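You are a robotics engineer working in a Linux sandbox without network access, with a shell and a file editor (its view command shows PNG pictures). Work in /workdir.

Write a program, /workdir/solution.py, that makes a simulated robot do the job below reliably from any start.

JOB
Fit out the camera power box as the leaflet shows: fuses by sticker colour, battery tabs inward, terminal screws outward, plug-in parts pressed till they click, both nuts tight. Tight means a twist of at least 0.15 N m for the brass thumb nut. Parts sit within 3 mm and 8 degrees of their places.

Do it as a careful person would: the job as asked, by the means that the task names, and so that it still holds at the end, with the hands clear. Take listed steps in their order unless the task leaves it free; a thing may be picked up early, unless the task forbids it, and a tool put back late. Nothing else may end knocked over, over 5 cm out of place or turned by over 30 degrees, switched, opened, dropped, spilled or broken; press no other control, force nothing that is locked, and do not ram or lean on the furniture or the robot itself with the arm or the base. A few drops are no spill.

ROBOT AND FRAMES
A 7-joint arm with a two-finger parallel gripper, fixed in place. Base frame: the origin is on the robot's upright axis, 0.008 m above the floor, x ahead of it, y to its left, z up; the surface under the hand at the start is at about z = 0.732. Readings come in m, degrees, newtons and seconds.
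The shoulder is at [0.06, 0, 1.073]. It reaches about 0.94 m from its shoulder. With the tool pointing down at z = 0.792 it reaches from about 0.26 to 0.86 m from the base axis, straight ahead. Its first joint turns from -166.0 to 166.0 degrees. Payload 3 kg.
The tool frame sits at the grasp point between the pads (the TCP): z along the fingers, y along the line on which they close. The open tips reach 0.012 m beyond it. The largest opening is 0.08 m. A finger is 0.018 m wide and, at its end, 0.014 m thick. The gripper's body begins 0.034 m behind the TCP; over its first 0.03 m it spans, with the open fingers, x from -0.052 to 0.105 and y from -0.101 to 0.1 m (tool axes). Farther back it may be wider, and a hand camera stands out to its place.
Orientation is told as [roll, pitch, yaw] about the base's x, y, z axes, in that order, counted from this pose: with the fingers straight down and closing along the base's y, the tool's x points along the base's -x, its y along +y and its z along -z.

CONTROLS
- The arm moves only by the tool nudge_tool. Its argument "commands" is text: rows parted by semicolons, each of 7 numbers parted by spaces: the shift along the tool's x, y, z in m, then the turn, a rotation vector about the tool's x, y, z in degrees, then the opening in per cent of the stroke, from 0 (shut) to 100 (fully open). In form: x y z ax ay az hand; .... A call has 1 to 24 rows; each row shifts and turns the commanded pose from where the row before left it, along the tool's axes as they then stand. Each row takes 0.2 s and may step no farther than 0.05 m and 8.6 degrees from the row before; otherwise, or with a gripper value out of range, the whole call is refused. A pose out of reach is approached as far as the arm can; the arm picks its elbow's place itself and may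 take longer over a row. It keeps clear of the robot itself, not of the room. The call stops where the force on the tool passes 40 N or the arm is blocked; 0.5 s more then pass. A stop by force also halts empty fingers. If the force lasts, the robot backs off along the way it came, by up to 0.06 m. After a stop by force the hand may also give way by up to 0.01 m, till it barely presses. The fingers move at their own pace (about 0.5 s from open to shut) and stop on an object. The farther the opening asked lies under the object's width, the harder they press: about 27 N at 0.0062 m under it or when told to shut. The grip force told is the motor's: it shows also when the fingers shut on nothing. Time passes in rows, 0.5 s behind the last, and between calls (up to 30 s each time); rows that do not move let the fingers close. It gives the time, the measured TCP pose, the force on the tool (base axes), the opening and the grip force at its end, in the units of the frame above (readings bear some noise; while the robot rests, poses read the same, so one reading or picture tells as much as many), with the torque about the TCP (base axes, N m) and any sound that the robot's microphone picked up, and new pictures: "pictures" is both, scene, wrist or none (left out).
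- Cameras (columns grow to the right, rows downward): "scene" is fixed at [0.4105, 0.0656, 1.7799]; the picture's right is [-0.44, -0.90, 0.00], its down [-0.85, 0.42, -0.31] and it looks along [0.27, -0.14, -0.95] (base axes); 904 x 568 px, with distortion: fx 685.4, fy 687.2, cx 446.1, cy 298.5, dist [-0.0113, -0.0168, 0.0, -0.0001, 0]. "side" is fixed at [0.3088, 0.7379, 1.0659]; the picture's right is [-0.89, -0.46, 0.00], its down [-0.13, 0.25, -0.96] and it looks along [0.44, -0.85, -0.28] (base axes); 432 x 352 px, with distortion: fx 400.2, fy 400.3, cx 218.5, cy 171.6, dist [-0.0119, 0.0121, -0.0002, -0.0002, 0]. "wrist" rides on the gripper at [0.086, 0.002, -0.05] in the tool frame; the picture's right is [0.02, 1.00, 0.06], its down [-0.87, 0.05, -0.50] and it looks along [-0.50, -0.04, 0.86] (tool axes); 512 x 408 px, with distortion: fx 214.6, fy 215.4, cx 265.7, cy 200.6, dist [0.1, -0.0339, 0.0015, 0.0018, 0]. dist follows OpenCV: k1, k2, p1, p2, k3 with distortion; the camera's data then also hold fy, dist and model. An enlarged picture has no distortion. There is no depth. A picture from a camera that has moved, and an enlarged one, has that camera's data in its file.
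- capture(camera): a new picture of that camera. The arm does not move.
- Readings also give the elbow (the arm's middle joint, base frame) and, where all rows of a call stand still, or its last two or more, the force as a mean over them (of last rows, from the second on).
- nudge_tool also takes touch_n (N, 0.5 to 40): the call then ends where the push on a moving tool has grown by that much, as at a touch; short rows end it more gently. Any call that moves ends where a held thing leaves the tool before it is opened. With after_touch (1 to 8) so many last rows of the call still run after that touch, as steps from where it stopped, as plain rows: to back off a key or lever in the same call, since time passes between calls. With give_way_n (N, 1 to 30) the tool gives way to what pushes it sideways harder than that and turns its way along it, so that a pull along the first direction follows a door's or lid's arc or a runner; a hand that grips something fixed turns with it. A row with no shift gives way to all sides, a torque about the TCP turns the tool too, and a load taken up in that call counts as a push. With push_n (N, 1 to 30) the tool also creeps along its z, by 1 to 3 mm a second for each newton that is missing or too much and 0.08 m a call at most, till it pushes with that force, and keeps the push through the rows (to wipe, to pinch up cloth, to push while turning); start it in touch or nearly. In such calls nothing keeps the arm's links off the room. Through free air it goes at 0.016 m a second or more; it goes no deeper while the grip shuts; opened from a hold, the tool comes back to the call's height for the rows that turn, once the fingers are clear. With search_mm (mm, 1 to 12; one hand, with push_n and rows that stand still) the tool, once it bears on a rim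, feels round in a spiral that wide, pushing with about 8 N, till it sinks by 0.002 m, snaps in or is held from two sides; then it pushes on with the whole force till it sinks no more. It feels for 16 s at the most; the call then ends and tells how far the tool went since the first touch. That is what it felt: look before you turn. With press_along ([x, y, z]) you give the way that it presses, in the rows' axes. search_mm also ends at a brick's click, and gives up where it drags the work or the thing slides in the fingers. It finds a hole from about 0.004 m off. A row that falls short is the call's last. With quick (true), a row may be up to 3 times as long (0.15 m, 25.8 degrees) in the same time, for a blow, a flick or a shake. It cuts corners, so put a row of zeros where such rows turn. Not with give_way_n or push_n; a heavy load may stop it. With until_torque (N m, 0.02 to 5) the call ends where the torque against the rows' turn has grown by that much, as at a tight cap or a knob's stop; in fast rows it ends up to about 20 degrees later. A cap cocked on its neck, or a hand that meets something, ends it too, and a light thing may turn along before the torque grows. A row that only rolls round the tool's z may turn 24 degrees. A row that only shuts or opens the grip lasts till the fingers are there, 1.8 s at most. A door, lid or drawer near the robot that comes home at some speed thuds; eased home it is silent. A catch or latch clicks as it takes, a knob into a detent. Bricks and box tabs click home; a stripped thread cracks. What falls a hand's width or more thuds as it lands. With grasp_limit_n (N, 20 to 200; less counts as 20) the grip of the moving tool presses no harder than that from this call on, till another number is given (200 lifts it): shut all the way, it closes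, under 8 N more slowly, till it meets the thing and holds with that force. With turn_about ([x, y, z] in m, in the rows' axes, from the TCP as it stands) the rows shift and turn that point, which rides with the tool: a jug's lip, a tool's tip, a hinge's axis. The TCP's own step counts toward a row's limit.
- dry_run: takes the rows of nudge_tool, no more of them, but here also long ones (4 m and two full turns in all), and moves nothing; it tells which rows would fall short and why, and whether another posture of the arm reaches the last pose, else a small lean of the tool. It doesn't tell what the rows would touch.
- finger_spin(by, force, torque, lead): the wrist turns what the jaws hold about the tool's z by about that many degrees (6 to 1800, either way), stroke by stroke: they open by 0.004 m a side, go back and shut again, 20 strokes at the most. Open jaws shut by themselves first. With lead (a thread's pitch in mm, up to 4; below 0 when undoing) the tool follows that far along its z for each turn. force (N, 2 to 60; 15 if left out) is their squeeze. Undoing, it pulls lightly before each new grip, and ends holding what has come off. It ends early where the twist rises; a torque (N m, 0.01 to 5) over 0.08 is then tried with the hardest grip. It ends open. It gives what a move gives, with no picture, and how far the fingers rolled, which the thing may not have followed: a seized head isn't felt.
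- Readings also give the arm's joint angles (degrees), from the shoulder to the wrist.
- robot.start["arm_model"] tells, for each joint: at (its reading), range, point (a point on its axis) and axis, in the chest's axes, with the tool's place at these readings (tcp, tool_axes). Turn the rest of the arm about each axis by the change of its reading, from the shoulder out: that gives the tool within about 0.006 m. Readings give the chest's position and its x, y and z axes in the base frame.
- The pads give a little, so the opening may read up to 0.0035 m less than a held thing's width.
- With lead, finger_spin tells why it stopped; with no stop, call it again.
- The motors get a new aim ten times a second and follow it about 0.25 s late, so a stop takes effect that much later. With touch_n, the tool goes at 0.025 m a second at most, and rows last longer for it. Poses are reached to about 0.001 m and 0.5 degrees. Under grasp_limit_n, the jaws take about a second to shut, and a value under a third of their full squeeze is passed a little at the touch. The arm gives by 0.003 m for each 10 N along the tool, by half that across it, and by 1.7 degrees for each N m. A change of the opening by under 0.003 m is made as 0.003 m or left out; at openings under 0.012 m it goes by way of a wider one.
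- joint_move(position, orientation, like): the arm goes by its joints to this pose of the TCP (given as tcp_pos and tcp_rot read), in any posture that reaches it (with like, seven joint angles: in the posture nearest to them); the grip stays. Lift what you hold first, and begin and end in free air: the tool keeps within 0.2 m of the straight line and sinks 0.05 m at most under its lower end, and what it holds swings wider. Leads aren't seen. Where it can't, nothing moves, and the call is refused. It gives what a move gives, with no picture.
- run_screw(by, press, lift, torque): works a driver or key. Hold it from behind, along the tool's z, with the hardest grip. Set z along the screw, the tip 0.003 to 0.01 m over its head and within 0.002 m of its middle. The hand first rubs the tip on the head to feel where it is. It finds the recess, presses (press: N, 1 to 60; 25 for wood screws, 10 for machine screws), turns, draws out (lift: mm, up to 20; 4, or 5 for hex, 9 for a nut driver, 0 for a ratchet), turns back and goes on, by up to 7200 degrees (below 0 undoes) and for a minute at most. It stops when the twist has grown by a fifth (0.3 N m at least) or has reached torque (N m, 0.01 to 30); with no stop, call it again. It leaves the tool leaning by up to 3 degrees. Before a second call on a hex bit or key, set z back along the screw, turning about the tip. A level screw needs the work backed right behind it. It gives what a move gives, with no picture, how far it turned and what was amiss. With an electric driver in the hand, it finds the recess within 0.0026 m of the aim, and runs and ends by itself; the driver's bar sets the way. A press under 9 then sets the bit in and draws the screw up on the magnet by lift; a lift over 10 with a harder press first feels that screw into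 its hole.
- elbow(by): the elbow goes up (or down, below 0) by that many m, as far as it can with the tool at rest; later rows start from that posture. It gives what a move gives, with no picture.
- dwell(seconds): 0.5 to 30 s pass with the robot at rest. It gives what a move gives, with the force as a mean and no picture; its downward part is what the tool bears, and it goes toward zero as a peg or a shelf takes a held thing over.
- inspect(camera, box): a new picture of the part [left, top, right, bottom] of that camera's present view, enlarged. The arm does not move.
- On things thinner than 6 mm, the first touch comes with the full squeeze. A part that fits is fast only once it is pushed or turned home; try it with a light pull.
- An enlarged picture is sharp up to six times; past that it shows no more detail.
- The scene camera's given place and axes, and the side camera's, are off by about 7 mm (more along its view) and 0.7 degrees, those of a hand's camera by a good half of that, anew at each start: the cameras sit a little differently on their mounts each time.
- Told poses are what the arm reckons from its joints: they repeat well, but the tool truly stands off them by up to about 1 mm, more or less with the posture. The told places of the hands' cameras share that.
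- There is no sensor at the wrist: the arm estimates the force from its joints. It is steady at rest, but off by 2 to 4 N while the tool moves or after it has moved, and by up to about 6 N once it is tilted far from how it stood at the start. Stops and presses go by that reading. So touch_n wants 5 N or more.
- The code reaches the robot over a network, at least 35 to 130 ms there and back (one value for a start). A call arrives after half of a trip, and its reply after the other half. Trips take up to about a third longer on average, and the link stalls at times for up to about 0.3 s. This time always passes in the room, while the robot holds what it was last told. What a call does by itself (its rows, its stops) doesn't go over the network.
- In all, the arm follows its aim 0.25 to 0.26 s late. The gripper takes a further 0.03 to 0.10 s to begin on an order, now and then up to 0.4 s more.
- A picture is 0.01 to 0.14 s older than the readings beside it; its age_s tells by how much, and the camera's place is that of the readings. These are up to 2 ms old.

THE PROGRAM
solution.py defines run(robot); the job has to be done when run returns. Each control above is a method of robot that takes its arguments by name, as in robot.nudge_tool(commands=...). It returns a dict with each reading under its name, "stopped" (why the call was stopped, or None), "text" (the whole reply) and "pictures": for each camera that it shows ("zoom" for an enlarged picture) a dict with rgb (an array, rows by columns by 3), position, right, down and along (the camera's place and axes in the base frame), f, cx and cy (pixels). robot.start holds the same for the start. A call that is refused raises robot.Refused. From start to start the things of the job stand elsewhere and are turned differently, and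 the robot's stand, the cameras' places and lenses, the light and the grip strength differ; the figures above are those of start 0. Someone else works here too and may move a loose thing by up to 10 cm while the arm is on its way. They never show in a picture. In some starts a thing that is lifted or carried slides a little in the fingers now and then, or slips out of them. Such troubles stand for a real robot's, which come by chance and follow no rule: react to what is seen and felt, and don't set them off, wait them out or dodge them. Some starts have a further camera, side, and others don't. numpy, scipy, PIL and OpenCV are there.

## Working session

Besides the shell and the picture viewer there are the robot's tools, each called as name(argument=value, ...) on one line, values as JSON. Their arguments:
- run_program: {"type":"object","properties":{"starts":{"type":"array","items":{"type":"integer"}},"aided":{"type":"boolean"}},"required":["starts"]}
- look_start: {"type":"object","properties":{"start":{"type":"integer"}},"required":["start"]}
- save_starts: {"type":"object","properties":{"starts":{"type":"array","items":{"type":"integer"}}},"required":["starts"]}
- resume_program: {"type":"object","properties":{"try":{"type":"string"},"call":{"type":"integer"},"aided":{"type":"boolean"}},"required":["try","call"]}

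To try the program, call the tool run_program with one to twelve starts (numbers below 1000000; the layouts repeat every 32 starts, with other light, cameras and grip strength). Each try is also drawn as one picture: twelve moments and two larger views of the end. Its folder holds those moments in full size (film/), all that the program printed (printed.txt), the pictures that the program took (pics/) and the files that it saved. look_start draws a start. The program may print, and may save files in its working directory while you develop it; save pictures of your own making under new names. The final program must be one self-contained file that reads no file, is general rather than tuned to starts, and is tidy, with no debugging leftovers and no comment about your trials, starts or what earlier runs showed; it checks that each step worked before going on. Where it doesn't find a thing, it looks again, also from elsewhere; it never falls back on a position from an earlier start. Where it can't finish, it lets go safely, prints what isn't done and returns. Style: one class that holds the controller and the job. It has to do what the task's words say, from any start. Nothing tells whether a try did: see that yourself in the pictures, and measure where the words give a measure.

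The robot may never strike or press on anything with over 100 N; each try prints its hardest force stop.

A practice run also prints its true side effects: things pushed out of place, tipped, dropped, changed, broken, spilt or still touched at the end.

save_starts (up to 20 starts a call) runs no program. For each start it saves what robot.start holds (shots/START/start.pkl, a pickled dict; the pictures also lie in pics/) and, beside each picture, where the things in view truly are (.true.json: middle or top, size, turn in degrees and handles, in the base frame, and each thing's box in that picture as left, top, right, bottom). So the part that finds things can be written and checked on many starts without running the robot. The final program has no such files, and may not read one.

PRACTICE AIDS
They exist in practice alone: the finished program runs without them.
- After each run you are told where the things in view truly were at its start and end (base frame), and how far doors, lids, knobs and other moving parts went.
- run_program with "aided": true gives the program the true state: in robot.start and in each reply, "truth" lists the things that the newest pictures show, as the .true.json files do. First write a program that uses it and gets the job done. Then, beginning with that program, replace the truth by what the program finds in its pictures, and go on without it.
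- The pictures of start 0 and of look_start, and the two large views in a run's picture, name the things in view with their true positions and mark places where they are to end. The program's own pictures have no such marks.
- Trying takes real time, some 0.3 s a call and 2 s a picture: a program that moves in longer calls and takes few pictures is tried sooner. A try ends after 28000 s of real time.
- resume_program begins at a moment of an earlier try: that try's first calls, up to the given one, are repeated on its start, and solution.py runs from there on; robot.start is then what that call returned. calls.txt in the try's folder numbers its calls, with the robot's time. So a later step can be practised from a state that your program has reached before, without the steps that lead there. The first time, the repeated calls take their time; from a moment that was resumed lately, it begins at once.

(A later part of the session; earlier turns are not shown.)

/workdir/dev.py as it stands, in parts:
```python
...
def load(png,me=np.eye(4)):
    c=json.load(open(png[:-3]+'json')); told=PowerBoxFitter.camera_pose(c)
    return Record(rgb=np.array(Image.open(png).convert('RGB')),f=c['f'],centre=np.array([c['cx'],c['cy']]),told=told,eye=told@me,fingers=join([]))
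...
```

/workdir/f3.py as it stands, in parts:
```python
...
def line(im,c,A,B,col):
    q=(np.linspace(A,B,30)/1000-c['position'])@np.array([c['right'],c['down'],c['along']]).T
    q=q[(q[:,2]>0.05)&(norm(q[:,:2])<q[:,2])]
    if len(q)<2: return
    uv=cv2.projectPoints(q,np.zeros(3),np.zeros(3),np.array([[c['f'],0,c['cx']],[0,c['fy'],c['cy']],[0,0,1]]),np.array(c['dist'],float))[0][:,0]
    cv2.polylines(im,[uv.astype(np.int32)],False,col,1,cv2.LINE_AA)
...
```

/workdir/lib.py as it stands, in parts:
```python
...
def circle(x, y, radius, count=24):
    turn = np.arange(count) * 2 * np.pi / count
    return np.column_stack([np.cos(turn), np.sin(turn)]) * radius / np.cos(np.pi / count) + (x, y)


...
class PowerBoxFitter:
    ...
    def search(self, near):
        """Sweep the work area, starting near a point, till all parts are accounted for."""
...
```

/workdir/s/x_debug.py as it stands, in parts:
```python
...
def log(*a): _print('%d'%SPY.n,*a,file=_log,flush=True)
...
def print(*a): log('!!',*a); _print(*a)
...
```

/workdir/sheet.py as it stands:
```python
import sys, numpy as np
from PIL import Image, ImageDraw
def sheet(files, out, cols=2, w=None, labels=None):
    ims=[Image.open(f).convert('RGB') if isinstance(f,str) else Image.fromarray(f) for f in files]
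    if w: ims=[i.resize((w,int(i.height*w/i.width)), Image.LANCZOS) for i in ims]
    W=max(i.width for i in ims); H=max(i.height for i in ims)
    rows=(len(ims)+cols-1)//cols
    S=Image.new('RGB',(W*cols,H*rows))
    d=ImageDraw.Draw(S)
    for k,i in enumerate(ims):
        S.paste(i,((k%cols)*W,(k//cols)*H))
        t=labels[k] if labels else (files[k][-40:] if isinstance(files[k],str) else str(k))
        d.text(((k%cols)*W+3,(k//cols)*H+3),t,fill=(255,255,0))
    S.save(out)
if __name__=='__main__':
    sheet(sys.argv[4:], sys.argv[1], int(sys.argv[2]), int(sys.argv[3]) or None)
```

run_program(starts=[1,2,3,4,5,6,8,9,10,13,14,15], aided=true)

```text
start 1: the program ran to its end; ended at 2081 s after 1149 calls; force stops 2, the hardest at 90 N; side effects: none; picture: runs/021_start1/film.png
truly, at the start (base frame, m): stand-by battery middle [0.758, 0.395, 0.783], turned 81.0 degrees; battery strap middle [0.658, 0.307, 0.769], turned 114.0 degrees; orange fuse middle [0.238, 0.795, 0.76], turned -145.0 degrees; terminal block middle [0.214, 0.584, 0.765], turned -5.0 degrees; purple fuse middle [0.152, 0.817, 0.751], turned 107.0 degrees; terminal block middle [0.251, 0.672, 0.765], turned -128.0 degrees; red fuse middle [0.3, 0.685, 0.769], turned -44.0 degrees; terminal block middle [0.179, 0.56, 0.756], turned -57.0 degrees; red fuse middle [0.325, 0.661, 0.769], turned -44.0 degrees; terminal block middle [0.272, 0.629, 0.765], turned 90.0 degrees; orange fuse middle [0.291, 0.66, 0.76], turned 66.0 degrees; terminal block middle [0.115, 0.794, 0.756], turned -105.0 degrees; purple fuse middle [0.199, 0.752, 0.76], turned -163.0 degrees; terminal block middle [0.112, 0.621, 0.756], turned -155.0 degrees; relay middle [0.541, 0.327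, 0.771], turned -112.0 degrees; supply module middle [0.335, 0.825, 0.772], turned -35.0 degrees
truly, at the end (base frame, m): stand-by battery middle [0.555, 0.531, 0.786], turned -45.0 degrees; battery strap middle [0.556, 0.531, 0.814], turned 135.0 degrees; orange fuse middle [0.466, 0.521, 0.784], turned -45.0 degrees; terminal block middle [0.368, 0.559, 0.783], turned -44.0 degrees; purple fuse middle [0.488, 0.499, 0.784], turned -44.0 degrees; terminal block middle [0.459, 0.47, 0.783], turned -45.0 degrees; red fuse middle [0.42, 0.567, 0.784], turned -45.0 degrees; terminal block middle [0.391, 0.537, 0.783], turned -45.0 degrees; red fuse middle [0.443, 0.544, 0.784], turned -44.0 degrees; terminal block middle [0.346, 0.582, 0.783], turned -44.0 degrees; orange fuse middle [0.375, 0.611, 0.784], turned -44.0 degrees; terminal block middle [0.414, 0.515, 0.783], turned -44.0 degrees; purple fuse middle [0.398, 0.589, 0.784], turned -44.0 degrees; terminal block middle [0.437, 0.492, 0.783], turned -44.0 degrees; relay middle [0.518, 0.439, 0.784], turned -134.0 degrees; supply module middle [0.448, 0.636, 0.776], turned -45.0 degrees
Trying again: the fingers did not get round the purple fuse
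The power box is fitted out.

start 2: the program ran to its end; ended at 2262 s after 1222 calls; force stops 0; side effects: none; picture: runs/021_start2/film.png
truly, at the start (base frame, m): stand-by battery middle [0.848, 0.289, 0.765], turned 18.0 degrees; battery strap middle [0.807, 0.18, 0.751], turned -29.0 degrees; orange fuse middle [0.482, 0.627, 0.742], turned 131.0 degrees; terminal block middle [0.335, 0.678, 0.747], turned 1.0 degrees; purple fuse middle [0.361, 0.751, 0.732], turned -33.0 degrees; terminal block middle [0.301, 0.652, 0.747], turned 97.0 degrees; red fuse middle [0.399, 0.71, 0.742], turned -50.0 degrees; terminal block middle [0.385, 0.503, 0.747], turned 119.0 degrees; red fuse middle [0.491, 0.551, 0.75], turned -46.0 degrees; terminal block middle [0.4, 0.607, 0.747], turned -86.0 degrees; orange fuse middle [0.442, 0.603, 0.75], turned -46.0 degrees; terminal block middle [0.342, 0.539, 0.747], turned -88.0 degrees; purple fuse middle [0.428, 0.69, 0.742], turned 105.0 degrees; terminal block middle [0.285, 0.673, 0.737], turned 25.0 degrees; relay middle [0.687, 0.216, 0.753], turned -11.0 degrees; supply module middle [0.532, 0.72, 0.754], turned 137.0 degrees
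truly, at the end (base frame, m): stand-by battery middle [0.723, 0.409, 0.769], turned -46.0 degrees; battery strap middle [0.725, 0.409, 0.797], turned -47.0 degrees; orange fuse middle [0.631, 0.403, 0.766], turned -47.0 degrees; terminal block middle [0.555, 0.421, 0.765], turned -46.0 degrees; purple fuse middle [0.654, 0.379, 0.766], turned -46.0 degrees; terminal block middle [0.578, 0.397, 0.765], turned -47.0 degrees; red fuse middle [0.609, 0.427, 0.766], turned -47.0 degrees; terminal block middle [0.532, 0.445, 0.765], turned -47.0 degrees; red fuse middle [0.586, 0.451, 0.766], turned -47.0 degrees; terminal block middle [0.51, 0.469, 0.766], turned -47.0 degrees; orange fuse middle [0.541, 0.498, 0.766], turned -47.0 degrees; terminal block middle [0.6, 0.373, 0.765], turned -46.0 degrees; purple fuse middle [0.564, 0.475, 0.766], turned -46.0 degrees; terminal block middle [0.623, 0.35, 0.765], turned -46.0 degrees; relay middle [0.682, 0.316, 0.767], turned -46.0 degrees; supply module middle [0.617, 0.521, 0.758], turned 134.0 degrees
Trying again: the hand met something on its way down
Trying again: the fingers did not take the red fuse
Trying again: no way was found to take the purple fuse
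Trying again: the fingers did not take the purple fuse
Trying again: the fingers did not get round the terminal
The power box is fitted out.

start 3: the program ran to its end; ended at 2245 s after 1236 calls; force stops 1, the hardest at 76 N; side effects: none; picture: runs/021_start3/film.png
truly, at the start (base frame, m): stand-by battery middle [0.745, -0.456, 0.767], turned 64.0 degrees; battery strap middle [0.666, -0.5, 0.754], turned 82.0 degrees; orange fuse middle [0.683, 0.176, 0.745], turned 32.0 degrees; terminal block middle [0.536, 0.093, 0.74], turned 83.0 degrees; purple fuse middle [0.829, 0.206, 0.735], turned 111.0 degrees; terminal block middle [0.628, 0.04, 0.75], turned 162.0 degrees; red fuse middle [0.734, 0.039, 0.745], turned 179.0 degrees; terminal block middle [0.634, 0.107, 0.75], turned 114.0 degrees; red fuse middle [0.706, 0.092, 0.745], turned -47.0 degrees; terminal block middle [0.569, 0.032, 0.75], turned 82.0 degrees; orange fuse middle [0.684, 0.037, 0.753], turned -92.0 degrees; terminal block middle [0.5, 0.091, 0.74], turned -105.0 degrees; purple fuse middle [0.658, -0.046, 0.745], turned -163.0 degrees; terminal block middle [0.632, 0.202, 0.741], turned -39.0 degrees; relay middle [0.571, -0.436, 0.756], turned -155.0 degrees; supply module middle [0.814, 0.042, 0.757], turned 74.0 degrees
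truly, at the end (base frame, m): stand-by battery middle [0.744, -0.294, 0.771], turned -92.0 degrees; battery strap middle [0.745, -0.295, 0.799], turned 88.0 degrees; orange fuse middle [0.676, -0.234, 0.768], turned -92.0 degrees; terminal block middle [0.634, -0.233, 0.768], turned -92.0 degrees; purple fuse middle [0.675, -0.266, 0.769], turned -92.0 degrees; terminal block middle [0.636, -0.168, 0.768], turned -92.0 degrees; red fuse middle [0.678, -0.169, 0.768], turned -92.0 degrees; terminal block middle [0.637, -0.136, 0.768], turned -92.0 degrees; red fuse middle [0.677, -0.202, 0.768], turned -92.0 degrees; terminal block middle [0.635, -0.2, 0.768], turned -92.0 degrees; orange fuse middle [0.68, -0.105, 0.768], turned -92.0 degrees; terminal block middle [0.633, -0.265, 0.768], turned -92.0 degrees; purple fuse middle [0.679, -0.137, 0.768], turned -92.0 degrees; terminal block middle [0.638, -0.103, 0.768], turned -92.0 degrees; relay middle [0.651, -0.329, 0.769], turned 179.0 degrees; supply module middle [0.749, -0.142, 0.761], turned 88.0 degrees
Trying again: the fingers did not take the orange fuse
Trying again: the fingers did not take the purple fuse
Trying again: the fingers did not take the orange fuse
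Trying again: the fingers did not take the purple fuse
Trying again: the fingers did not take the orange fuse
Trying again: the fingers did not get round the orange fuse
Trying again: the fingers did not get round the orange fuse
Trying again: the fingers did not get round the orange fuse
The power box is fitted out.

start 4: the program ran to its end; ended at 2542 s after 1260 calls; force stops 0; side effects: none; picture: runs/021_start4/film.png
truly, at the start (base frame, m): stand-by battery middle [0.818, 0.365, 0.777], turned 64.0 degrees; battery strap middle [0.735, 0.241, 0.764], turned 129.0 degrees; orange fuse middle [0.417, 0.595, 0.754], turned -113.0 degrees; terminal block middle [0.151, 0.675, 0.752], turned 142.0 degrees; purple fuse middle [0.275, 0.763, 0.754], turned -97.0 degrees; terminal block middle [0.29, 0.594, 0.759], turned 72.0 degrees; red fuse middle [0.392, 0.647, 0.763], turned -47.0 degrees; terminal block middle [0.275, 0.729, 0.759], turned 66.0 degrees; red fuse middle [0.392, 0.757, 0.754], turned -156.0 degrees; terminal block middle [0.224, 0.722, 0.759], turned -83.0 degrees; orange fuse middle [0.367, 0.673, 0.763], turned -47.0 degrees; terminal block middle [0.221, 0.685, 0.759], turned -105.0 degrees; purple fuse middle [0.318, 0.75, 0.754], turned -179.0 degrees; terminal block middle [0.3, 0.671, 0.759], turned 18.0 degrees; relay middle [0.666, 0.21, 0.766], turned -85.0 degrees; supply module middle [0.469, 0.738, 0.767], turned -139.0 degrees
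truly, at the end (base frame, m): stand-by battery middle [0.656, 0.473, 0.781], turned -47.0 degrees; battery strap middle [0.656, 0.474, 0.811], turned 133.0 degrees; orange fuse middle [0.417, 0.595, 0.754], turned -113.0 degrees; terminal block middle [0.151, 0.675, 0.752], turned 142.0 degrees; purple fuse middle [0.491, 0.541, 0.779], turned -47.0 degrees; terminal block middle [0.29, 0.594, 0.759], turned 72.0 degrees; red fuse middle [0.514, 0.517, 0.778], turned -47.0 degrees; terminal block middle [0.275, 0.729, 0.759], turned 66.0 degrees; red fuse middle [0.537, 0.492, 0.778], turned -47.0 degrees; terminal block middle [0.224, 0.722, 0.759], turned -83.0 degrees; orange fuse middle [0.468, 0.566, 0.779], turned -47.0 degrees; terminal block middle [0.221, 0.685, 0.759], turned -105.0 degrees; purple fuse middle [0.584, 0.443, 0.779], turned -47.0 degrees; terminal block middle [0.3, 0.671, 0.759], turned 18.0 degrees; relay middle [0.612, 0.379, 0.779], turned -46.0 degrees; supply module middle [0.546, 0.589, 0.771], turned 133.0 degrees
Trying again: no way was found to take the orange fuse
Trying again: no way was found to take the orange fuse
Trying again: no way was found to take the orange fuse
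Trying again: no way was found to take the orange fuse
Trying again: no way was found to take the orange fuse
Trying again: no way was found to take the orange fuse
Trying again: no way was found to take the orange fuse
Trying again: no way was found to take the orange fuse
Trying again: no way was found to take the orange fuse
Trying again: no way was found to take the orange fuse
Trying again: no way was found to take the orange fuse
Trying again: no way was found to take the orange fuse
Trying again: no way was found to take the orange fuse
Trying again: no way was found to take the orange fuse
Trying again: no way was found to take the orange fuse
Trying again: no way was found to take the orange fuse
Trying again: no way was found to take the orange fuse
Trying again: no way was found to take the orange fuse
Trying again: no way was found to take the orange fuse
Trying again: no way was found to take the orange fuse
Trying again: no way was found to take the orange fuse
Trying again: no way was found to take the orange fuse
Trying again: no way was found to take the orange fuse
Trying again: no way was found to take the orange fuse
Trying again: no way was found to take the orange fuse
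Trying again: no way was found to take the orange fuse
Trying again: no way was found to take the orange fuse
Trying again: no way was found to take the orange fuse
Trying again: no way was found to take the orange fuse
Trying again: no way was found to take the orange fuse
Trying again: no way was found to take the orange fuse
Trying again: no way was found to take the orange fuse
Trying again: no way was found to take the orange fuse
Not done: orange fuse, terminal, terminal, terminal, terminal, terminal, terminal.

start 5: the program ran to its end; ended at 2553 s after 1426 calls; force stops 3, the hardest at 53 N; side effects: none; picture: runs/021_start5/film.png
truly, at the start (base frame, m): stand-by battery middle [0.797, 0.373, 0.781], turned 132.0 degrees; battery strap middle [0.752, 0.287, 0.767], turned 124.0 degrees; orange fuse middle [0.291, 0.686, 0.766], turned -39.0 degrees; terminal block middle [0.266, 0.54, 0.762], turned 71.0 degrees; purple fuse middle [0.19, 0.753, 0.747], turned 40.0 degrees; terminal block middle [0.164, 0.727, 0.753], turned 106.0 degrees; red fuse middle [0.319, 0.716, 0.757], turned 162.0 degrees; terminal block middle [0.18, 0.692, 0.762], turned -52.0 degrees; red fuse middle [0.372, 0.656, 0.757], turned 43.0 degrees; terminal block middle [0.206, 0.607, 0.762], turned -92.0 degrees; orange fuse middle [0.342, 0.688, 0.757], turned -138.0 degrees; terminal block middle [0.322, 0.515, 0.762], turned 64.0 degrees; purple fuse middle [0.36, 0.598, 0.757], turned -20.0 degrees; terminal block middle [0.142, 0.65, 0.762], turned 43.0 degrees; relay middle [0.625, 0.285, 0.769], turned 8.0 degrees; supply module middle [0.411, 0.763, 0.77], turned -116.0 degrees
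truly, at the end (base frame, m): stand-by battery middle [0.631, 0.504, 0.785], turned -38.0 degrees; battery strap middle [0.632, 0.505, 0.814], turned 141.0 degrees; orange fuse middle [0.434, 0.57, 0.782], turned -38.0 degrees; terminal block middle [0.433, 0.515, 0.781], turned -39.0 degrees; purple fuse middle [0.565, 0.465, 0.782], turned -39.0 degrees; terminal block middle [0.459, 0.494, 0.781], turned -39.0 degrees; red fuse middle [0.512, 0.507, 0.782], turned 141.0 degrees; terminal block middle [0.485, 0.473, 0.781], turned -39.0 degrees; red fuse middle [0.486, 0.528, 0.782], turned -39.0 degrees; terminal block middle [0.537, 0.431, 0.781], turned -39.0 degrees; orange fuse middle [0.538, 0.486, 0.782], turned -39.0 degrees; terminal block middle [0.407, 0.536, 0.781], turned -39.0 degrees; purple fuse middle [0.46, 0.549, 0.782], turned -39.0 degrees; terminal block middle [0.511, 0.452, 0.781], turned -39.0 degrees; relay middle [0.602, 0.405, 0.783], turned 51.0 degrees; supply module middle [0.508, 0.604, 0.774], turned 141.0 degrees
Trying again: the box was not found
Trying again: the fingers did not get round the supply
Trying again: the fingers did not take the purple fuse
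Trying again: the fingers did not take the purple fuse
Trying again: the fingers did not take the purple fuse
Trying again: the fingers did not get round the purple fuse
Trying again: the fingers did not get round the purple fuse
Trying again: the fingers did not get round the purple fuse
Trying again: the fingers did not get round the purple fuse
Trying again: the fingers did not take the purple fuse
The power box is fitted out.

start 6: the program ran to its end; ended at 2423 s after 1338 calls; force stops 0; side effects: none; picture: runs/021_start6/film.png
truly, at the start (base frame, m): stand-by battery middle [0.707, -0.345, 0.776], turned 16.0 degrees; battery strap middle [0.616, -0.368, 0.763], turned 95.0 degrees; orange fuse middle [0.745, 0.245, 0.753], turned 17.0 degrees; terminal block middle [0.52, 0.216, 0.748], turned 29.0 degrees; purple fuse middle [0.785, 0.323, 0.743], turned 169.0 degrees; terminal block middle [0.622, 0.124, 0.758], turned 141.0 degrees; red fuse middle [0.678, 0.177, 0.753], turned -125.0 degrees; terminal block middle [0.538, 0.32, 0.748], turned -119.0 degrees; red fuse middle [0.72, 0.18, 0.753], turned 19.0 degrees; terminal block middle [0.567, 0.153, 0.758], turned -48.0 degrees; orange fuse middle [0.704, 0.139, 0.753], turned -82.0 degrees; terminal block middle [0.659, 0.332, 0.749], turned 51.0 degrees; purple fuse middle [0.708, 0.321, 0.743], turned 122.0 degrees; terminal block middle [0.495, 0.127, 0.748], turned -125.0 degrees; relay middle [0.536, -0.317, 0.765], turned -22.0 degrees; supply module middle [0.794, 0.163, 0.765], turned -51.0 degrees
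truly, at the end (base frame, m): stand-by battery middle [0.72, -0.184, 0.78], turned -96.0 degrees; battery strap middle [0.721, -0.184, 0.809], turned 84.0 degrees; orange fuse middle [0.654, -0.117, 0.777], turned -95.0 degrees; terminal block middle [0.608, -0.145, 0.777], turned -96.0 degrees; purple fuse middle [0.665, -0.018, 0.777], turned -96.0 degrees; terminal block middle [0.626, 0.02, 0.777], turned -96.0 degrees; red fuse middle [0.659, -0.084, 0.777], turned -96.0 degrees; terminal block middle [0.612, -0.112, 0.777], turned -96.0 degrees; red fuse middle [0.662, -0.051, 0.777], turned -96.0 degrees; terminal block middle [0.623, -0.013, 0.777], turned -96.0 degrees; orange fuse middle [0.669, 0.015, 0.777], turned -96.0 degrees; terminal block middle [0.615, -0.079, 0.777], turned -96.0 degrees; purple fuse middle [0.651, -0.15, 0.777], turned -96.0 degrees; terminal block middle [0.619, -0.046, 0.777], turned -96.0 degrees; relay middle [0.622, -0.212, 0.778], turned -6.0 degrees; supply module middle [0.737, -0.028, 0.769], turned -96.0 degrees
Trying again: the fingers did not take the purple fuse
Trying again: the fingers did not get round the purple fuse
Trying again: the fingers did not get round the purple fuse
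Trying again: the fingers did not get round the purple fuse
Trying again: the fingers did not take the purple fuse
Trying again: the fingers did not get round the purple fuse
Trying again: the fingers did not get round the purple fuse
The power box is fitted out.

start 8: the program ran to its end; ended at 1828 s after 1025 calls; force stops 0; side effects: none; picture: runs/021_start8/film.png
truly, at the start (base frame, m): stand-by battery middle [0.763, -0.338, 0.778], turned -134.0 degrees; battery strap middle [0.689, -0.361, 0.764], turned 105.0 degrees; orange fuse middle [0.675, 0.242, 0.764], turned 92.0 degrees; terminal block middle [0.546, 0.207, 0.76], turned 60.0 degrees; purple fuse middle [0.655, 0.336, 0.755], turned -28.0 degrees; terminal block middle [0.509, 0.349, 0.75], turned 81.0 degrees; red fuse middle [0.677, 0.173, 0.762], turned 91.0 degrees; terminal block middle [0.559, 0.124, 0.76], turned 64.0 degrees; red fuse middle [0.664, 0.106, 0.755], turned 134.0 degrees; terminal block middle [0.564, 0.33, 0.76], turned -77.0 degrees; orange fuse middle [0.704, 0.245, 0.755], turned -180.0 degrees; terminal block middle [0.624, 0.295, 0.76], turned -65.0 degrees; purple fuse middle [0.697, 0.329, 0.755], turned -138.0 degrees; terminal block middle [0.629, 0.151, 0.76], turned 91.0 degrees; relay middle [0.619, -0.282, 0.766], turned -64.0 degrees; supply module middle [0.811, 0.211, 0.767], turned 4.0 degrees
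truly, at the end (base frame, m): stand-by battery middle [0.767, -0.14, 0.782], turned -87.0 degrees; battery strap middle [0.768, -0.14, 0.812], turned 93.0 degrees; orange fuse middle [0.684, 0.053, 0.779], turned 93.0 degrees; terminal block middle [0.648, -0.118, 0.779], turned -87.0 degrees; purple fuse middle [0.692, -0.116, 0.779], turned -87.0 degrees; terminal block middle [0.646, -0.085, 0.779], turned -87.0 degrees; red fuse middle [0.687, -0.015, 0.779], turned 93.0 degrees; terminal block middle [0.641, 0.017, 0.779], turned -87.0 degrees; red fuse middle [0.689, -0.049, 0.779], turned -87.0 degrees; terminal block middle [0.645, -0.051, 0.779], turned -87.0 degrees; orange fuse middle [0.69, -0.083, 0.779], turned -87.0 degrees; terminal block middle [0.643, -0.017, 0.779], turned -87.0 degrees; purple fuse middle [0.686, 0.019, 0.779], turned -87.0 degrees; terminal block middle [0.64, 0.051, 0.779], turned -87.0 degrees; relay middle [0.672, -0.184, 0.78], turned -87.0 degrees; supply module middle [0.759, 0.02, 0.771], turned -87.0 degrees
The power box is fitted out.

start 9: the program ran to its end; ended at 2218 s after 1213 calls; force stops 0; side effects: none; picture: runs/021_start9/film.png
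truly, at the start (base frame, m): stand-by battery middle [0.82, 0.295, 0.769], turned 52.0 degrees; battery strap middle [0.805, 0.206, 0.755], turned 132.0 degrees; orange fuse middle [0.398, 0.635, 0.754], turned -45.0 degrees; terminal block middle [0.208, 0.63, 0.741], turned -68.0 degrees; purple fuse middle [0.41, 0.713, 0.746], turned -114.0 degrees; terminal block middle [0.273, 0.614, 0.751], turned 16.0 degrees; red fuse middle [0.447, 0.585, 0.754], turned -45.0 degrees; terminal block middle [0.355, 0.626, 0.751], turned -34.0 degrees; red fuse middle [0.452, 0.622, 0.746], turned 114.0 degrees; terminal block middle [0.36, 0.522, 0.751], turned 72.0 degrees; orange fuse middle [0.456, 0.542, 0.746], turned -19.0 degrees; terminal block middle [0.327, 0.559, 0.751], turned 65.0 degrees; purple fuse middle [0.4, 0.589, 0.746], turned -131.0 degrees; terminal block middle [0.344, 0.469, 0.741], turned -89.0 degrees; relay middle [0.678, 0.229, 0.757], turned -87.0 degrees; supply module middle [0.489, 0.665, 0.758], turned -44.0 degrees
truly, at the end (base frame, m): stand-by battery middle [0.704, 0.423, 0.772], turned -46.0 degrees; battery strap middle [0.705, 0.423, 0.801], turned 134.0 degrees; orange fuse middle [0.522, 0.508, 0.77], turned -46.0 degrees; terminal block middle [0.605, 0.362, 0.769], turned -45.0 degrees; purple fuse middle [0.636, 0.392, 0.77], turned -46.0 degrees; terminal block middle [0.56, 0.409, 0.769], turned -45.0 degrees; red fuse middle [0.567, 0.461, 0.77], turned -46.0 degrees; terminal block middle [0.537, 0.432, 0.769], turned -46.0 degrees; red fuse middle [0.59, 0.438, 0.77], turned -46.0 degrees; terminal block middle [0.492, 0.478, 0.769], turned -46.0 degrees; orange fuse middle [0.613, 0.415, 0.77], turned -45.0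 degrees; terminal block middle [0.583, 0.385, 0.769], turned -45.0 degrees; purple fuse middle [0.545, 0.485, 0.77], turned -46.0 degrees; terminal block middle [0.514, 0.455, 0.769], turned -46.0 degrees; relay middle [0.665, 0.331, 0.771], turned -45.0 degrees; supply module middle [0.597, 0.532, 0.762], turned -46.0 degrees
Trying again: the fingers did not take the red fuse
Trying again: the fingers did not take the red fuse
Trying again: the fingers did not take the red fuse
Trying again: the fingers did not take the red fuse
Trying again: the fingers did not take the red fuse
Trying again: the terminal slipped out of the fingers
The power box is fitted out.

start 10: the program ran to its end; ended at 1935 s after 1106 calls; force stops 1, the hardest at 51 N; side effects: none; picture: runs/021_start10/film.png
truly, at the start (base frame, m): stand-by battery middle [0.821, -0.389, 0.769], turned 172.0 degrees; battery strap middle [0.708, -0.359, 0.755], turned -108.0 degrees; orange fuse middle [0.723, 0.268, 0.745], turned 87.0 degrees; terminal block middle [0.708, 0.159, 0.75], turned 158.0 degrees; purple fuse middle [0.749, 0.299, 0.754], turned -93.0 degrees; terminal block middle [0.685, 0.115, 0.75], turned 0.0 degrees; red fuse middle [0.741, 0.155, 0.754], turned 89.0 degrees; terminal block middle [0.638, 0.35, 0.744], turned 132.0 degrees; red fuse middle [0.739, 0.119, 0.754], turned -93.0 degrees; terminal block middle [0.585, 0.152, 0.741], turned 67.0 degrees; orange fuse middle [0.822, 0.269, 0.745], turned -99.0 degrees; terminal block middle [0.686, 0.226, 0.75], turned -171.0 degrees; purple fuse middle [0.797, 0.326, 0.745], turned -26.0 degrees; terminal block middle [0.639, 0.257, 0.75], turned -43.0 degrees; relay middle [0.728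, -0.259, 0.757], turned 172.0 degrees; supply module middle [0.874, 0.189, 0.758], turned -71.0 degrees
truly, at the end (base frame, m): stand-by battery middle [0.794, -0.151, 0.772], turned -93.0 degrees; battery strap middle [0.795, -0.151, 0.801], turned -93.0 degrees; orange fuse middle [0.726, -0.087, 0.769], turned -93.0 degrees; terminal block middle [0.69, 0.048, 0.769], turned -93.0 degrees; purple fuse middle [0.732, 0.013, 0.77], turned -94.0 degrees; terminal block middle [0.688, 0.015, 0.769], turned -94.0 degrees; red fuse middle [0.727, -0.054, 0.769], turned 87.0 degrees; terminal block middle [0.681, -0.118, 0.769], turned -93.0 degrees; red fuse middle [0.73, -0.021, 0.769], turned -93.0 degrees; terminal block middle [0.684, -0.051, 0.769], turned -93.0 degrees; orange fuse middle [0.733, 0.046, 0.769], turned -93.0 degrees; terminal block middle [0.686, -0.018, 0.769], turned -93.0 degrees; purple fuse middle [0.724, -0.12, 0.769], turned -93.0 degrees; terminal block middle [0.683, -0.084, 0.769], turned -93.0 degrees; relay middle [0.697, -0.184, 0.771], turned 86.0 degrees; supply module middle [0.803, 0.005, 0.762], turned -93.0 degrees
Trying again: the fingers did not take the orange fuse
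Trying again: the fingers did not take the orange fuse
Trying again: the fingers did not take the orange fuse
Trying again: the fingers did not get round the terminal
The power box is fitted out.

start 13: the program ran to its end; ended at 2062 s after 1138 calls; force stops 0; side effects: none; picture: runs/021_start13/film.png
truly, at the start (base frame, m): stand-by battery middle [0.847, 0.253, 0.78], turned -179.0 degrees; battery strap middle [0.774, 0.185, 0.767], turned -48.0 degrees; orange fuse middle [0.398, 0.681, 0.757], turned 68.0 degrees; terminal block middle [0.365, 0.453, 0.762], turned -17.0 degrees; purple fuse middle [0.448, 0.611, 0.757], turned 116.0 degrees; terminal block middle [0.246, 0.577, 0.762], turned 4.0 degrees; red fuse middle [0.377, 0.735, 0.757], turned 118.0 degrees; terminal block middle [0.399, 0.555, 0.762], turned -13.0 degrees; red fuse middle [0.433, 0.54, 0.757], turned -65.0 degrees; terminal block middle [0.264, 0.65, 0.762], turned 18.0 degrees; orange fuse middle [0.393, 0.598, 0.757], turned -120.0 degrees; terminal block middle [0.303, 0.431, 0.752], turned -28.0 degrees; purple fuse middle [0.39, 0.643, 0.757], turned 122.0 degrees; terminal block middle [0.352, 0.492, 0.762], turned 132.0 degrees; relay middle [0.656, 0.182, 0.769], turned 121.0 degrees; supply module middle [0.499, 0.668, 0.769], turned 141.0 degrees
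truly, at the end (base frame, m): stand-by battery middle [0.687, 0.385, 0.784], turned -48.0 degrees; battery strap middle [0.687, 0.385, 0.813], turned -48.0 degrees; orange fuse middle [0.593, 0.381, 0.781], turned -48.0 degrees; terminal block middle [0.517, 0.402, 0.781], turned -48.0 degrees; purple fuse middle [0.527, 0.455, 0.782], turned -48.0 degrees; terminal block middle [0.583, 0.328, 0.781], turned -48.0 degrees; red fuse middle [0.549, 0.43, 0.781], turned -48.0 degrees; terminal block middle [0.473, 0.451, 0.781], turned -48.0 degrees; red fuse middle [0.571, 0.406, 0.781], turned -47.0 degrees; terminal block middle [0.561, 0.352, 0.781], turned -48.0 degrees; orange fuse middle [0.505, 0.479, 0.781], turned -48.0 degrees; terminal block middle [0.539, 0.377, 0.781], turned -48.0 degrees; purple fuse middle [0.615, 0.357, 0.781], turned -48.0 degrees; terminal block middle [0.495, 0.426, 0.781], turned -48.0 degrees; relay middle [0.642, 0.293, 0.782], turned 132.0 degrees; supply module middle [0.582, 0.5, 0.773], turned 132.0 degrees
The power box is fitted out.

start 14: the program ran to its end; ended at 2209 s after 1290 calls; force stops 0; side effects: none; picture: runs/021_start14/film.png
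truly, at the start (base frame, m): stand-by battery middle [0.885, 0.259, 0.771], turned 104.0 degrees; battery strap middle [0.809, 0.179, 0.758], turned -46.0 degrees; orange fuse middle [0.435, 0.672, 0.749], turned 68.0 degrees; terminal block middle [0.373, 0.588, 0.754], turned 30.0 degrees; purple fuse middle [0.414, 0.779, 0.739], turned -109.0 degrees; terminal block middle [0.28, 0.625, 0.747], turned 14.0 degrees; red fuse middle [0.475, 0.543, 0.757], turned 127.0 degrees; terminal block middle [0.337, 0.525, 0.754], turned -149.0 degrees; red fuse middle [0.477, 0.513, 0.749], turned 86.0 degrees; terminal block middle [0.37, 0.501, 0.754], turned -37.0 degrees; orange fuse middle [0.448, 0.576, 0.757], turned -46.0 degrees; terminal block middle [0.221, 0.581, 0.744], turned -105.0 degrees; purple fuse middle [0.434, 0.585, 0.749], turned 136.0 degrees; terminal block middle [0.299, 0.674, 0.744], turned -108.0 degrees; relay middle [0.807, 0.239, 0.76], turned -106.0 degrees; supply module middle [0.508, 0.654, 0.761], turned -156.0 degrees
truly, at the end (base frame, m): stand-by battery middle [0.726, 0.387, 0.775], turned -46.0 degrees; battery strap middle [0.727, 0.386, 0.803], turned -46.0 degrees; orange fuse middle [0.635, 0.38, 0.772], turned -46.0 degrees; terminal block middle [0.56, 0.397, 0.772], turned -46.0 degrees; purple fuse middle [0.657, 0.356, 0.772], turned -46.0 degrees; terminal block middle [0.582, 0.374, 0.772], turned -46.0 degrees; red fuse middle [0.59, 0.426, 0.772], turned 134.0 degrees; terminal block middle [0.605, 0.351, 0.772], turned -47.0 degrees; red fuse middle [0.613, 0.403, 0.772], turned -46.0 degrees; terminal block middle [0.515, 0.444, 0.772], turned -46.0 degrees; orange fuse middle [0.546, 0.473, 0.772],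 turned -46.0 degrees; terminal block middle [0.627, 0.327, 0.772], turned -46.0 degrees; purple fuse middle [0.568, 0.45, 0.773], turned -46.0 degrees; terminal block middle [0.538, 0.421, 0.772], turned -46.0 degrees; relay middle [0.685, 0.295, 0.773], turned -136.0 degrees; supply module middle [0.621, 0.496, 0.765], turned 134.0 degrees
Trying again: the fingers did not get round the supply
Trying again: the fingers did not take the red fuse
Trying again: the fingers did not take the red fuse
The power box is fitted out.

start 15: the program ran to its end; ended at 1896 s after 989 calls; force stops 0; side effects: none; picture: runs/021_start15/film.png
truly, at the start (base frame, m): stand-by battery middle [0.733, -0.259, 0.777], turned 160.0 degrees; battery strap middle [0.655, -0.268, 0.763], turned 86.0 degrees; orange fuse middle [0.634, 0.31, 0.762], turned -88.0 degrees; terminal block middle [0.528, 0.272, 0.759], turned -51.0 degrees; purple fuse middle [0.65, 0.363, 0.754], turned 1.0 degrees; terminal block middle [0.511, 0.372, 0.759], turned -178.0 degrees; red fuse middle [0.636, 0.397, 0.754], turned 94.0 degrees; terminal block middle [0.576, 0.371, 0.759], turned 65.0 degrees; red fuse middle [0.638, 0.202, 0.762], turned -88.0 degrees; terminal block middle [0.547, 0.425, 0.749], turned 45.0 degrees; orange fuse middle [0.635, 0.274, 0.762], turned -88.0 degrees; terminal block middle [0.587, 0.302, 0.759], turned 103.0 degrees; purple fuse middle [0.669, 0.255, 0.754], turned 30.0 degrees; terminal block middle [0.517, 0.231, 0.759], turned 173.0 degrees; relay middle [0.592, -0.189, 0.765], turned 179.0 degrees; supply module middle [0.787, 0.267, 0.766], turned 168.0 degrees
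truly, at the end (base frame, m): stand-by battery middle [0.719, -0.058, 0.781], turned -88.0 degrees; battery strap middle [0.719, -0.057, 0.809], turned 92.0 degrees; orange fuse middle [0.646, -0.001, 0.778], turned -88.0 degrees; terminal block middle [0.599, 0.095, 0.777], turned -87.0 degrees; purple fuse middle [0.647, -0.034, 0.778], turned -88.0 degrees; terminal block middle [0.604, -0.036, 0.777], turned -88.0 degrees; red fuse middle [0.645, 0.031, 0.778], turned -87.0 degrees; terminal block middle [0.602, 0.03, 0.777], turned -88.0 degrees; red fuse middle [0.643, 0.064, 0.778], turned -88.0 degrees; terminal block middle [0.603, -0.003, 0.777], turned -88.0 degrees; orange fuse middle [0.641, 0.13, 0.778], turned -88.0 degrees; terminal block middle [0.598, 0.128, 0.777], turned -88.0 degrees; purple fuse middle [0.642, 0.097, 0.778], turned -88.0 degrees; terminal block middle [0.6, 0.063, 0.777], turned -88.0 degrees; relay middle [0.627, -0.1, 0.779], turned -177.0 degrees; supply module middle [0.713, 0.097, 0.77], turned 92.0 degrees
Trying again: the fingers did not take the purple fuse
The power box is fitted out.
```

```bash
cd /workdir; cp -r s s_021; for n in 1 3 5 10; do echo "== $n"; grep -B3 -A2 '>> stopped.*force' runs/021_start$n/log.txt | cut -c1-200; done; tail -qn1 runs/021_*/log.txt
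```

```text
== 1
430   press 7.1:2/0 6.3:6/0 6.0:10/0 6.0:14/2 6.0:18/4 6.0:22/6 6.0:24/7 6.0:26/8 5.9:27/6 6.1:3/4
432   hold gap 4.0 true (array([ 0.1,  0.1, -0.8]), 0) seen (array([0., 0., 0.]), np.float64(0.0)) 
446     >> heard: snap
446     >> stopped in row 1: the force on the tool passed its limit at 40 N (the readings are from after the stop); the commanded pose is now the measured one
447   press 8.3:0/1 7.2:2/3 6.4:4/4 5.9:9/3 5.9:13/5 5.9:20/8 5.9:21/8 5.8:22/6 5.8:24/7 5.7:26/8 -0.5:0/3 -0.5:3/1
453   study [17. 21. 14.] red fuse 0.72 up [0.0, 0.0, 1.0] moved [-0.4  0.   2.3] 0
--
1119 MOVE terminal [-180. -210.   -9.] seat t-0/r0>t-0/r-0 cx o8,4 [ 85. -22.  16.] t=2037
1127   hold gap 13.9 true (array([ 0.7, -0.5, -0.5]), 1) seen (array([0., 0., 0.]), np.float64(-0.0)) 
1140     >> heard: snap
1140     >> stopped in row 1: the force on the tool passed its limit at 90 N (the readings are from after the stop); the commanded pose is now the measured one
1141   press 6.8:1/1 6.7:5/2 6.7:12/5 6.6:15/4 6.5:20/6 6.5:24/8 6.5:25/8 0.4:2/2 0.4:1/2
1148   study [ 85. -22.  16.] terminal 0.85 up [0.0, 0.0, 1.0] moved [-0.2  0.5 -0.1] 0
== 3
702 search end, missing []
706   study [-385.   14.  -15.] orange fuse 0.69 up [-0.0, -1.0, -0.0] moved [ -7.2 -10.   -6.9] 42
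706 MOVE orange fuse [-393.    4.  -22.] table t0/r-0>t-0/r-0 cz o8,8 [ 150. -180.  -21.] t=1411
710     >> stopped in row 1: the force on the tool passed its limit at 76 N (the readings are from after the stop); the commanded pose is now the measured one
710 !! Trying again: the fingers did not take the orange fuse
712 search
== 5
463   press 7.8:2/2 7.4:5/4 7.0:8/2 6.6:12/3 6.5:16/5 6.5:20/7 6.5:22/8 6.2:22/6 6.2:22/6 6.2:24/7 6.1:26/8 6.1:-1/1
465   hold gap 3.9 true (array([-0.5, -0.1,  2.4]), 1) seen (array([0., 0., 0.]), np.float64(0.0)) 
481     >> heard: snap
481     >> stopped in row 1: the force on the tool passed its limit at 53 N (the readings are from after the stop); the commanded pose is now the measured one
482   press 8.3:-0/1 8.1:2/1 7.7:6/1 6.8:10/2 6.8:14/5 6.8:18/7 6.7:21/6 6.7:23/6 6.7:23/6 6.5:25/5 2.3:0/4 2.3:2/4
488   study [-86.  22.  18.] orange fuse 0.74 up [0.0, -0.0, 1.0] moved [-0.5 -0.3 -0.6] 1
--
686   DONE red fuse [0.6 0.8 1.9] 0.0
693   study [-394.    9.  -21.] purple fuse 0.77 up [0.0, -1.0, -0.0] moved [ 0.1  0.1 -0.5] 0
693 MOVE purple fuse [-394.    9.  -21.] table t-0/r-0>t-0/r-0 cz o8,8 [-330. -240.  -21.] t=1379
697     >> stopped in row 1: the force on the tool passed its limit at 40 N (the readings are from after the stop); the commanded pose is now the measured one
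697 !! Trying again: the fingers did not take the purple fuse
699 search
--
798 search end, missing []
804   study [-394.   11.  -21.] purple fuse 0.75 up [-0.0, -1.0, 0.0] moved [1.1 3.8 0.6] 1
804 MOVE purple fuse [-393.   15.  -21.] table t-24/r0>t-24/r-0 cz o8,8 [-330. -240.  -21.] t=1560
808     >> stopped in row 1: the force on the tool passed its limit at 40 N (the readings are from after the stop); the commanded pose is now the measured one
808 !! Trying again: the fingers did not take the purple fuse
810 search
== 10
342 MOVE red fuse [-160.   24.    0.] seat t0/r0>t0/r0 cy o8,8 [-17.  22.  16.] t=833
351   hold gap 4.2 true (array([0.5, 0.6, 1.4]), 1) seen (array([0., 0., 0.]), np.float64(0.0)) 
367     >> heard: snap
367     >> stopped in row 1: the force on the tool passed its limit at 51 N (the readings are from after the stop); the commanded pose is now the measured one
367   press 5.7:1/2 5.2:6/3 5.3:9/3 5.3:13/5 5.2:17/7 5.2:21/9 5.2:22/7 5.2:24/7 5.1:25/5 4.4:27/9 -0.3:1/1
373   study [-17.  22.  16.] red fuse 0.72 up [-0.0, -0.0, 1.0] moved [-0.3 -0.2  0.4] 1
1149 END done 18 scale 0.940 sim 2081 real 2387 cpu 122
1106 END done 18 scale 0.978 sim 1934 real 2144 cpu 118
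1138 END done 18 scale 0.971 sim 2062 real 2334 cpu 120
1290 END done 18 scale 0.951 sim 2209 real 2640 cpu 114
989 END done 18 scale 0.968 sim 1896 real 2223 cpu 105
1222 END done 18 scale 0.967 sim 2262 real 2460 cpu 132
1236 END done 18 scale 0.951 sim 2245 real 2405 cpu 127
1260 END done 11 scale 0.992 sim 2542 real 2607 cpu 236
1426 END done 18 scale 0.989 sim 2553 real 2729 cpu 118
1338 END done 18 scale 0.976 sim 2423 real 2629 cpu 123
1025 END done 18 scale 0.999 sim 1828 real 2086 cpu 119
1213 END done 18 scale 0.957 sim 2218 real 2360 cpu 114
```

```bash
cd /workdir && cat runs/021_*/log.txt | grep '>>' | sed 's/^[0-9]* *//; s/[0-9.]\+/N/g' | cut -c1-120 | sort | uniq -c | sort -rn | head -20; for n in 1 2 3 5 6 9 10 14 15; do echo "== $n"; grep -v '>>\|search' runs/021_start$n/log.txt | grep -B1 '!! Trying again: the [fh]' | grep -v '^--' | paste - - | sed 's/Trying again: the//; s/\[[^]]*\] t=[0-9]*//' | cut -c1-150; done
```

```text
    161 >> heard: snap
      7 >> stopped in row N: the force on the tool passed its limit at N N (the readings are from after the stop); the commanded
      1 >> stopped in row N: the held thing left the tool; the commanded pose is now the measured one
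      1 >> out of reach, approached as far as the arm can: row N (row N: the arm would meet the robot's body; short by N m and N
== 1
667 MOVE purple fuse [-404.   13.  -22.] table t-24/r0>t-24/r0 cx o8,8 	670 !!  fingers did not get round the purple fuse
== 2
202   hold gap 49.0 true (array([-0. , -0. ,  7.4]), 0) seen (array([0., 0., 0.]), np.float64(0.0)) 	204 !!  hand met something on its way down
658 MOVE red fuse [-347.   68.  -12.] table t-0/r0>t0/r0 cz o8,8 	663 !!  fingers did not take the red fuse
774 MOVE purple fuse [-331. -238.  -22.] table t0/r-0>t0/r-0 cz o8,8 	778 !!  fingers did not take the purple fuse
1087 MOVE terminal [-394.  -46.  -17.] table t0/r-0>t-0/r0 cx o9,9 	1091 !!  fingers did not get round the terminal
== 3
449 MOVE orange fuse [-378.   15.  -12.] table t0/r0>t0/r-0 cz o8,8 	453 !!  fingers did not take the orange fuse
476 MOVE purple fuse [-412.  171.  -21.] table t-0/r0>t-0/r-0 cz o8,8 	480 !!  fingers did not take the purple fuse
642 MOVE orange fuse [-385.   14.  -15.] table t37/r17>t-0/r-0 cz o8,8 	646 !!  fingers did not take the orange fuse
671 MOVE purple fuse [-414.  171.  -21.] table t-0/r0>t0/r-0 cz o8,8 	676 !!  fingers did not take the purple fuse
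706 MOVE orange fuse [-393.    4.  -22.] table t0/r-0>t-0/r-0 cz o8,8 	710 !!  fingers did not take the orange fuse
801 MOVE orange fuse [-393.    7.  -22.] table t-0/r-0>t0/r-0 cz o8,8 	806 !!  fingers did not get round the orange fuse
827 MOVE orange fuse [-393.    7.  -22.] table t-0/r0>t0/r-0 cz o8,8 	831 !!  fingers did not get round the orange fuse
848 MOVE orange fuse [-393.    7.  -22.] table t-0/r-0>t0/r0 cz o8,8 	851 !!  fingers did not get round the orange fuse
== 5
180 MOVE supply [-225.  160.    1.] table t-16/r0>t-16/r0 cy o8,8 	184 !!  fingers did not get round the supply
693 MOVE purple fuse [-394.    9.  -21.] table t-0/r-0>t-0/r-0 cz o8,8 	697 !!  fingers did not take the purple fuse
774 MOVE purple fuse [-394.   11.  -21.] table t0/r-0>t-0/r0 cz o8,8 	779 !!  fingers did not take the purple fuse
804 MOVE purple fuse [-393.   15.  -21.] table t-24/r0>t-24/r-0 cz o8,8 	808 !!  fingers did not take the purple fuse
831 MOVE purple fuse [-392.   16.  -21.] table t24/r0>t24/r-0 cz o8,8 	835 !!  fingers did not get round the purple fuse
859 MOVE purple fuse [-392.   16.  -21.] table t-0/r-0>t-0/r0 cz o8,8 	862 !!  fingers did not get round the purple fuse
886 MOVE purple fuse [-392.   16.  -21.] table t-24/r-0>t-24/r0 cz o8,8 	889 !!  fingers did not get round the purple fuse
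913 MOVE purple fuse [-392.   16.  -21.] table t24/r0>t24/r-0 cz o8,8 	919 !!  fingers did not get round the purple fuse
943 MOVE purple fuse [-392.   16.  -21.] table t-0/r-0>t-0/r0 cz o8,8 	947 !!  fingers did not take the purple fuse
== 6
670 MOVE purple fuse [-410.  111.  -22.] table t0/r0>t-0/r0 cz o8,8 	674 !!  fingers did not take the purple fuse
701 MOVE purple fuse [-398.   32.  -21.] table t-0/r-0>t0/r-0 cx o8,8 	704 !!  fingers did not get round the purple fuse
795 MOVE purple fuse [-398.   32.  -21.] table t-5/r0>t-0/r-0 cx o8,8 	798 !!  fingers did not get round the purple fuse
816 MOVE purple fuse [-398.   32.  -21.] table t-0/r-0>t0/r0 cz o8,8 	823 !!  fingers did not get round the purple fuse
842 MOVE purple fuse [-398.   32.  -21.] table t0/r0>t-0/r-0 cz o8,8 	846 !!  fingers did not take the purple fuse
865 MOVE purple fuse [-400.   28.  -21.] table t4/r-2>t-0/r-0 cx o8,8 	868 !!  fingers did not get round the purple fuse
886 MOVE purple fuse [-400.   29.  -21.] table t0/r-0>t0/r-0 cx o8,8 	889 !!  fingers did not get round the purple fuse
== 9
484 MOVE red fuse [-218.   54.  -12.] table t-0/r0>t-0/r0 cz o8,8 	488 !!  fingers did not take the red fuse
649 MOVE red fuse [-221.   55.  -11.] table t0/r0>t-0/r0 cz o8,8 	653 !!  fingers did not take the red fuse
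673 MOVE red fuse [-224.   56.  -11.] table t0/r0>t0/r-0 cz o8,8 	677 !!  fingers did not take the red fuse
695 MOVE red fuse [-228.   56.  -12.] table t0/r0>t0/r0 cz o8,8 	699 !!  fingers did not take the red fuse
717 MOVE red fuse [-231.   57.  -10.] table t23/r3>t24/r0 cz o8,8 	721 !!  fingers did not take the red fuse
== 10
522 MOVE orange fuse [-308.   -2.  -11.] table t0/r-0>t0/r0 cz o8,8 	526 !!  fingers did not take the orange fuse
600 MOVE orange fuse [-311.   -1.  -12.] table t-0/r-0>t0/r-0 cz o8,8 	604 !!  fingers did not take the orange fuse
627 MOVE orange fuse [-313.   -2.  -11.] table t0/r0>t0/r0 cz o8,8 	631 !!  fingers did not take the orange fuse
966 MOVE terminal [-393.  -90.  -15.] table t10/r-11>t-0/r-0 cx o8,8 	969 !!  fingers did not get round the terminal
== 14
181 MOVE supply [-249.  125.    0.] seat t-8/r-0>t-8/r-0 cy o8,4 	185 !!  fingers did not get round the supply
566 MOVE red fuse [-163.   -2.  -11.] table t0/r0>t-0/r0 cz o4,8 	572 !!  fingers did not take the red fuse
864 MOVE red fuse [-164.   -2.  -12.] table t0/r0>t0/r0 cz o4,8 	871 !!  fingers did not take the red fuse
== 15
518 MOVE purple fuse [-326.   40.  -12.] table t0/r0>t0/r-0 cz o8,8 	523 !!  fingers did not take the purple fuse
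```

```bash
cd /workdir && cat > h6.py <<'E'
import glob,re,sys,numpy as np,cv2
from PIL import Image
K=['supply','relay','fuse','terminal']; im=np.full((500,1600,3),255,np.uint8); rng=np.random.default_rng(0)
for i,k in enumerate(K):
    for z in range(-1,10): cv2.line(im,(i*400+60+z*35,0),(i*400+60+z*35,480),(220,220,220)); cv2.putText(im,str(z),(i*400+55+z*35,495),0,.4,(0,0,0))
    cv2.putText(im,k,(i*400+30,15),0,.5,(0,0,0))
for f in range(0,35,5): cv2.line(im,(0,460-f*14),(1600,460-f*14),(220,220,220)); cv2.putText(im,str(f),(0,460-f*14),0,.4,(0,0,0))
for f in glob.glob('runs/%s_*/log.txt'%sys.argv[1]):
    c=tuple(int(a) for a in rng.integers(0,220,3))
    for l in open(f):
        if 'MOVE' in l: k=[i for i,n in enumerate(K) if n in l]
        if '  press ' in l and k:
            P=np.array([(float(a),float(b)) for a,b in re.findall(r'(\S+):(\S+)/',l)])[:-1]
            U=np.c_[k[0]*400+60+P[:,0]*35,460-P[:,1]*14].astype(np.int32)
            cv2.polylines(im,[U[:-1]],False,c,1,cv2.LINE_AA); cv2.circle(im,tuple(U[-2]),3,c,-1); cv2.circle(im,tuple(U[-1]),2,c)
Image.fromarray(im).save('t.png')
E
python h6.py 021; cat runs/021_*/log.txt | grep 'MOVE.*fuse' | grep -c ' cz '; grep -c PRESS_HOME runs/021_*/log.txt | tr '\n' ' '; python - <<'E'
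from dev import *
for n in ('1/1127','5/0465','10/0351','1/0432'):
    D=pickle.load(open('runs/021_start%s_hold.pkl'%n,'rb')); print(D['kind'],D['held'][:3,3])
import re,collections
R=collections.defaultdict(list)
for f in glob.glob('runs/021_*/log.txt'):
    for l in open(f):
        m=re.search(r'DONE (.*) \[(.*)\]',l)
        if m: R[m[1].split()[-1]].append([float(a) for a in m[2].split()])
for k,v in R.items(): print(k,len(v),np.mean(v,0),np.std(v,0),np.abs(v).max(0))
E
```

```text
40
runs/021_start1/log.txt:0 runs/021_start10/log.txt:0 runs/021_start13/log.txt:0 runs/021_start14/log.txt:0 runs/021_start15/log.txt:0 runs/021_start2/log.txt:0 runs/021_start3/log.txt:0 runs/021_start4/log.txt:0 runs/021_start5/log.txt:0 runs/021_start6/log.txt:0 runs/021_start8/log.txt:0 runs/021_start9/log.txt:0 terminal [-1.09  0.    7.57]
orange fuse [-0.2   0.    8.96]
red fuse [ 0.08 -0.    9.61]
red fuse [0.07 0.   8.49]
supply 12 [0.12 0.37 0.26] [0.28 0.27 0.35] [0.6 1.1 0.8]
battery 12 [0.03 0.11 0.06] [0.45 0.48 0.25] [0.9 1.1 0.4]
strap 12 [0.08 0.21 0.01] [0.34 0.42 0.37] [0.7 1.1 0.6]
nut 24 [ 0.03 -0.01  1.14] [0.2  0.51 0.69] [0.3 1.5 2.2]
relay 12 [-0.28 -0.24  0.18] [0.21 0.46 0.26] [0.7 1.1 0.7]
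fuse 71 [0.54 0.19 1.17] [0.39 0.26 0.31] [1.4 1.  1.9]
terminal 66 [-0.22  0.86  0.33] [0.27 0.29 0.33] [0.8 1.6 1.3]
```

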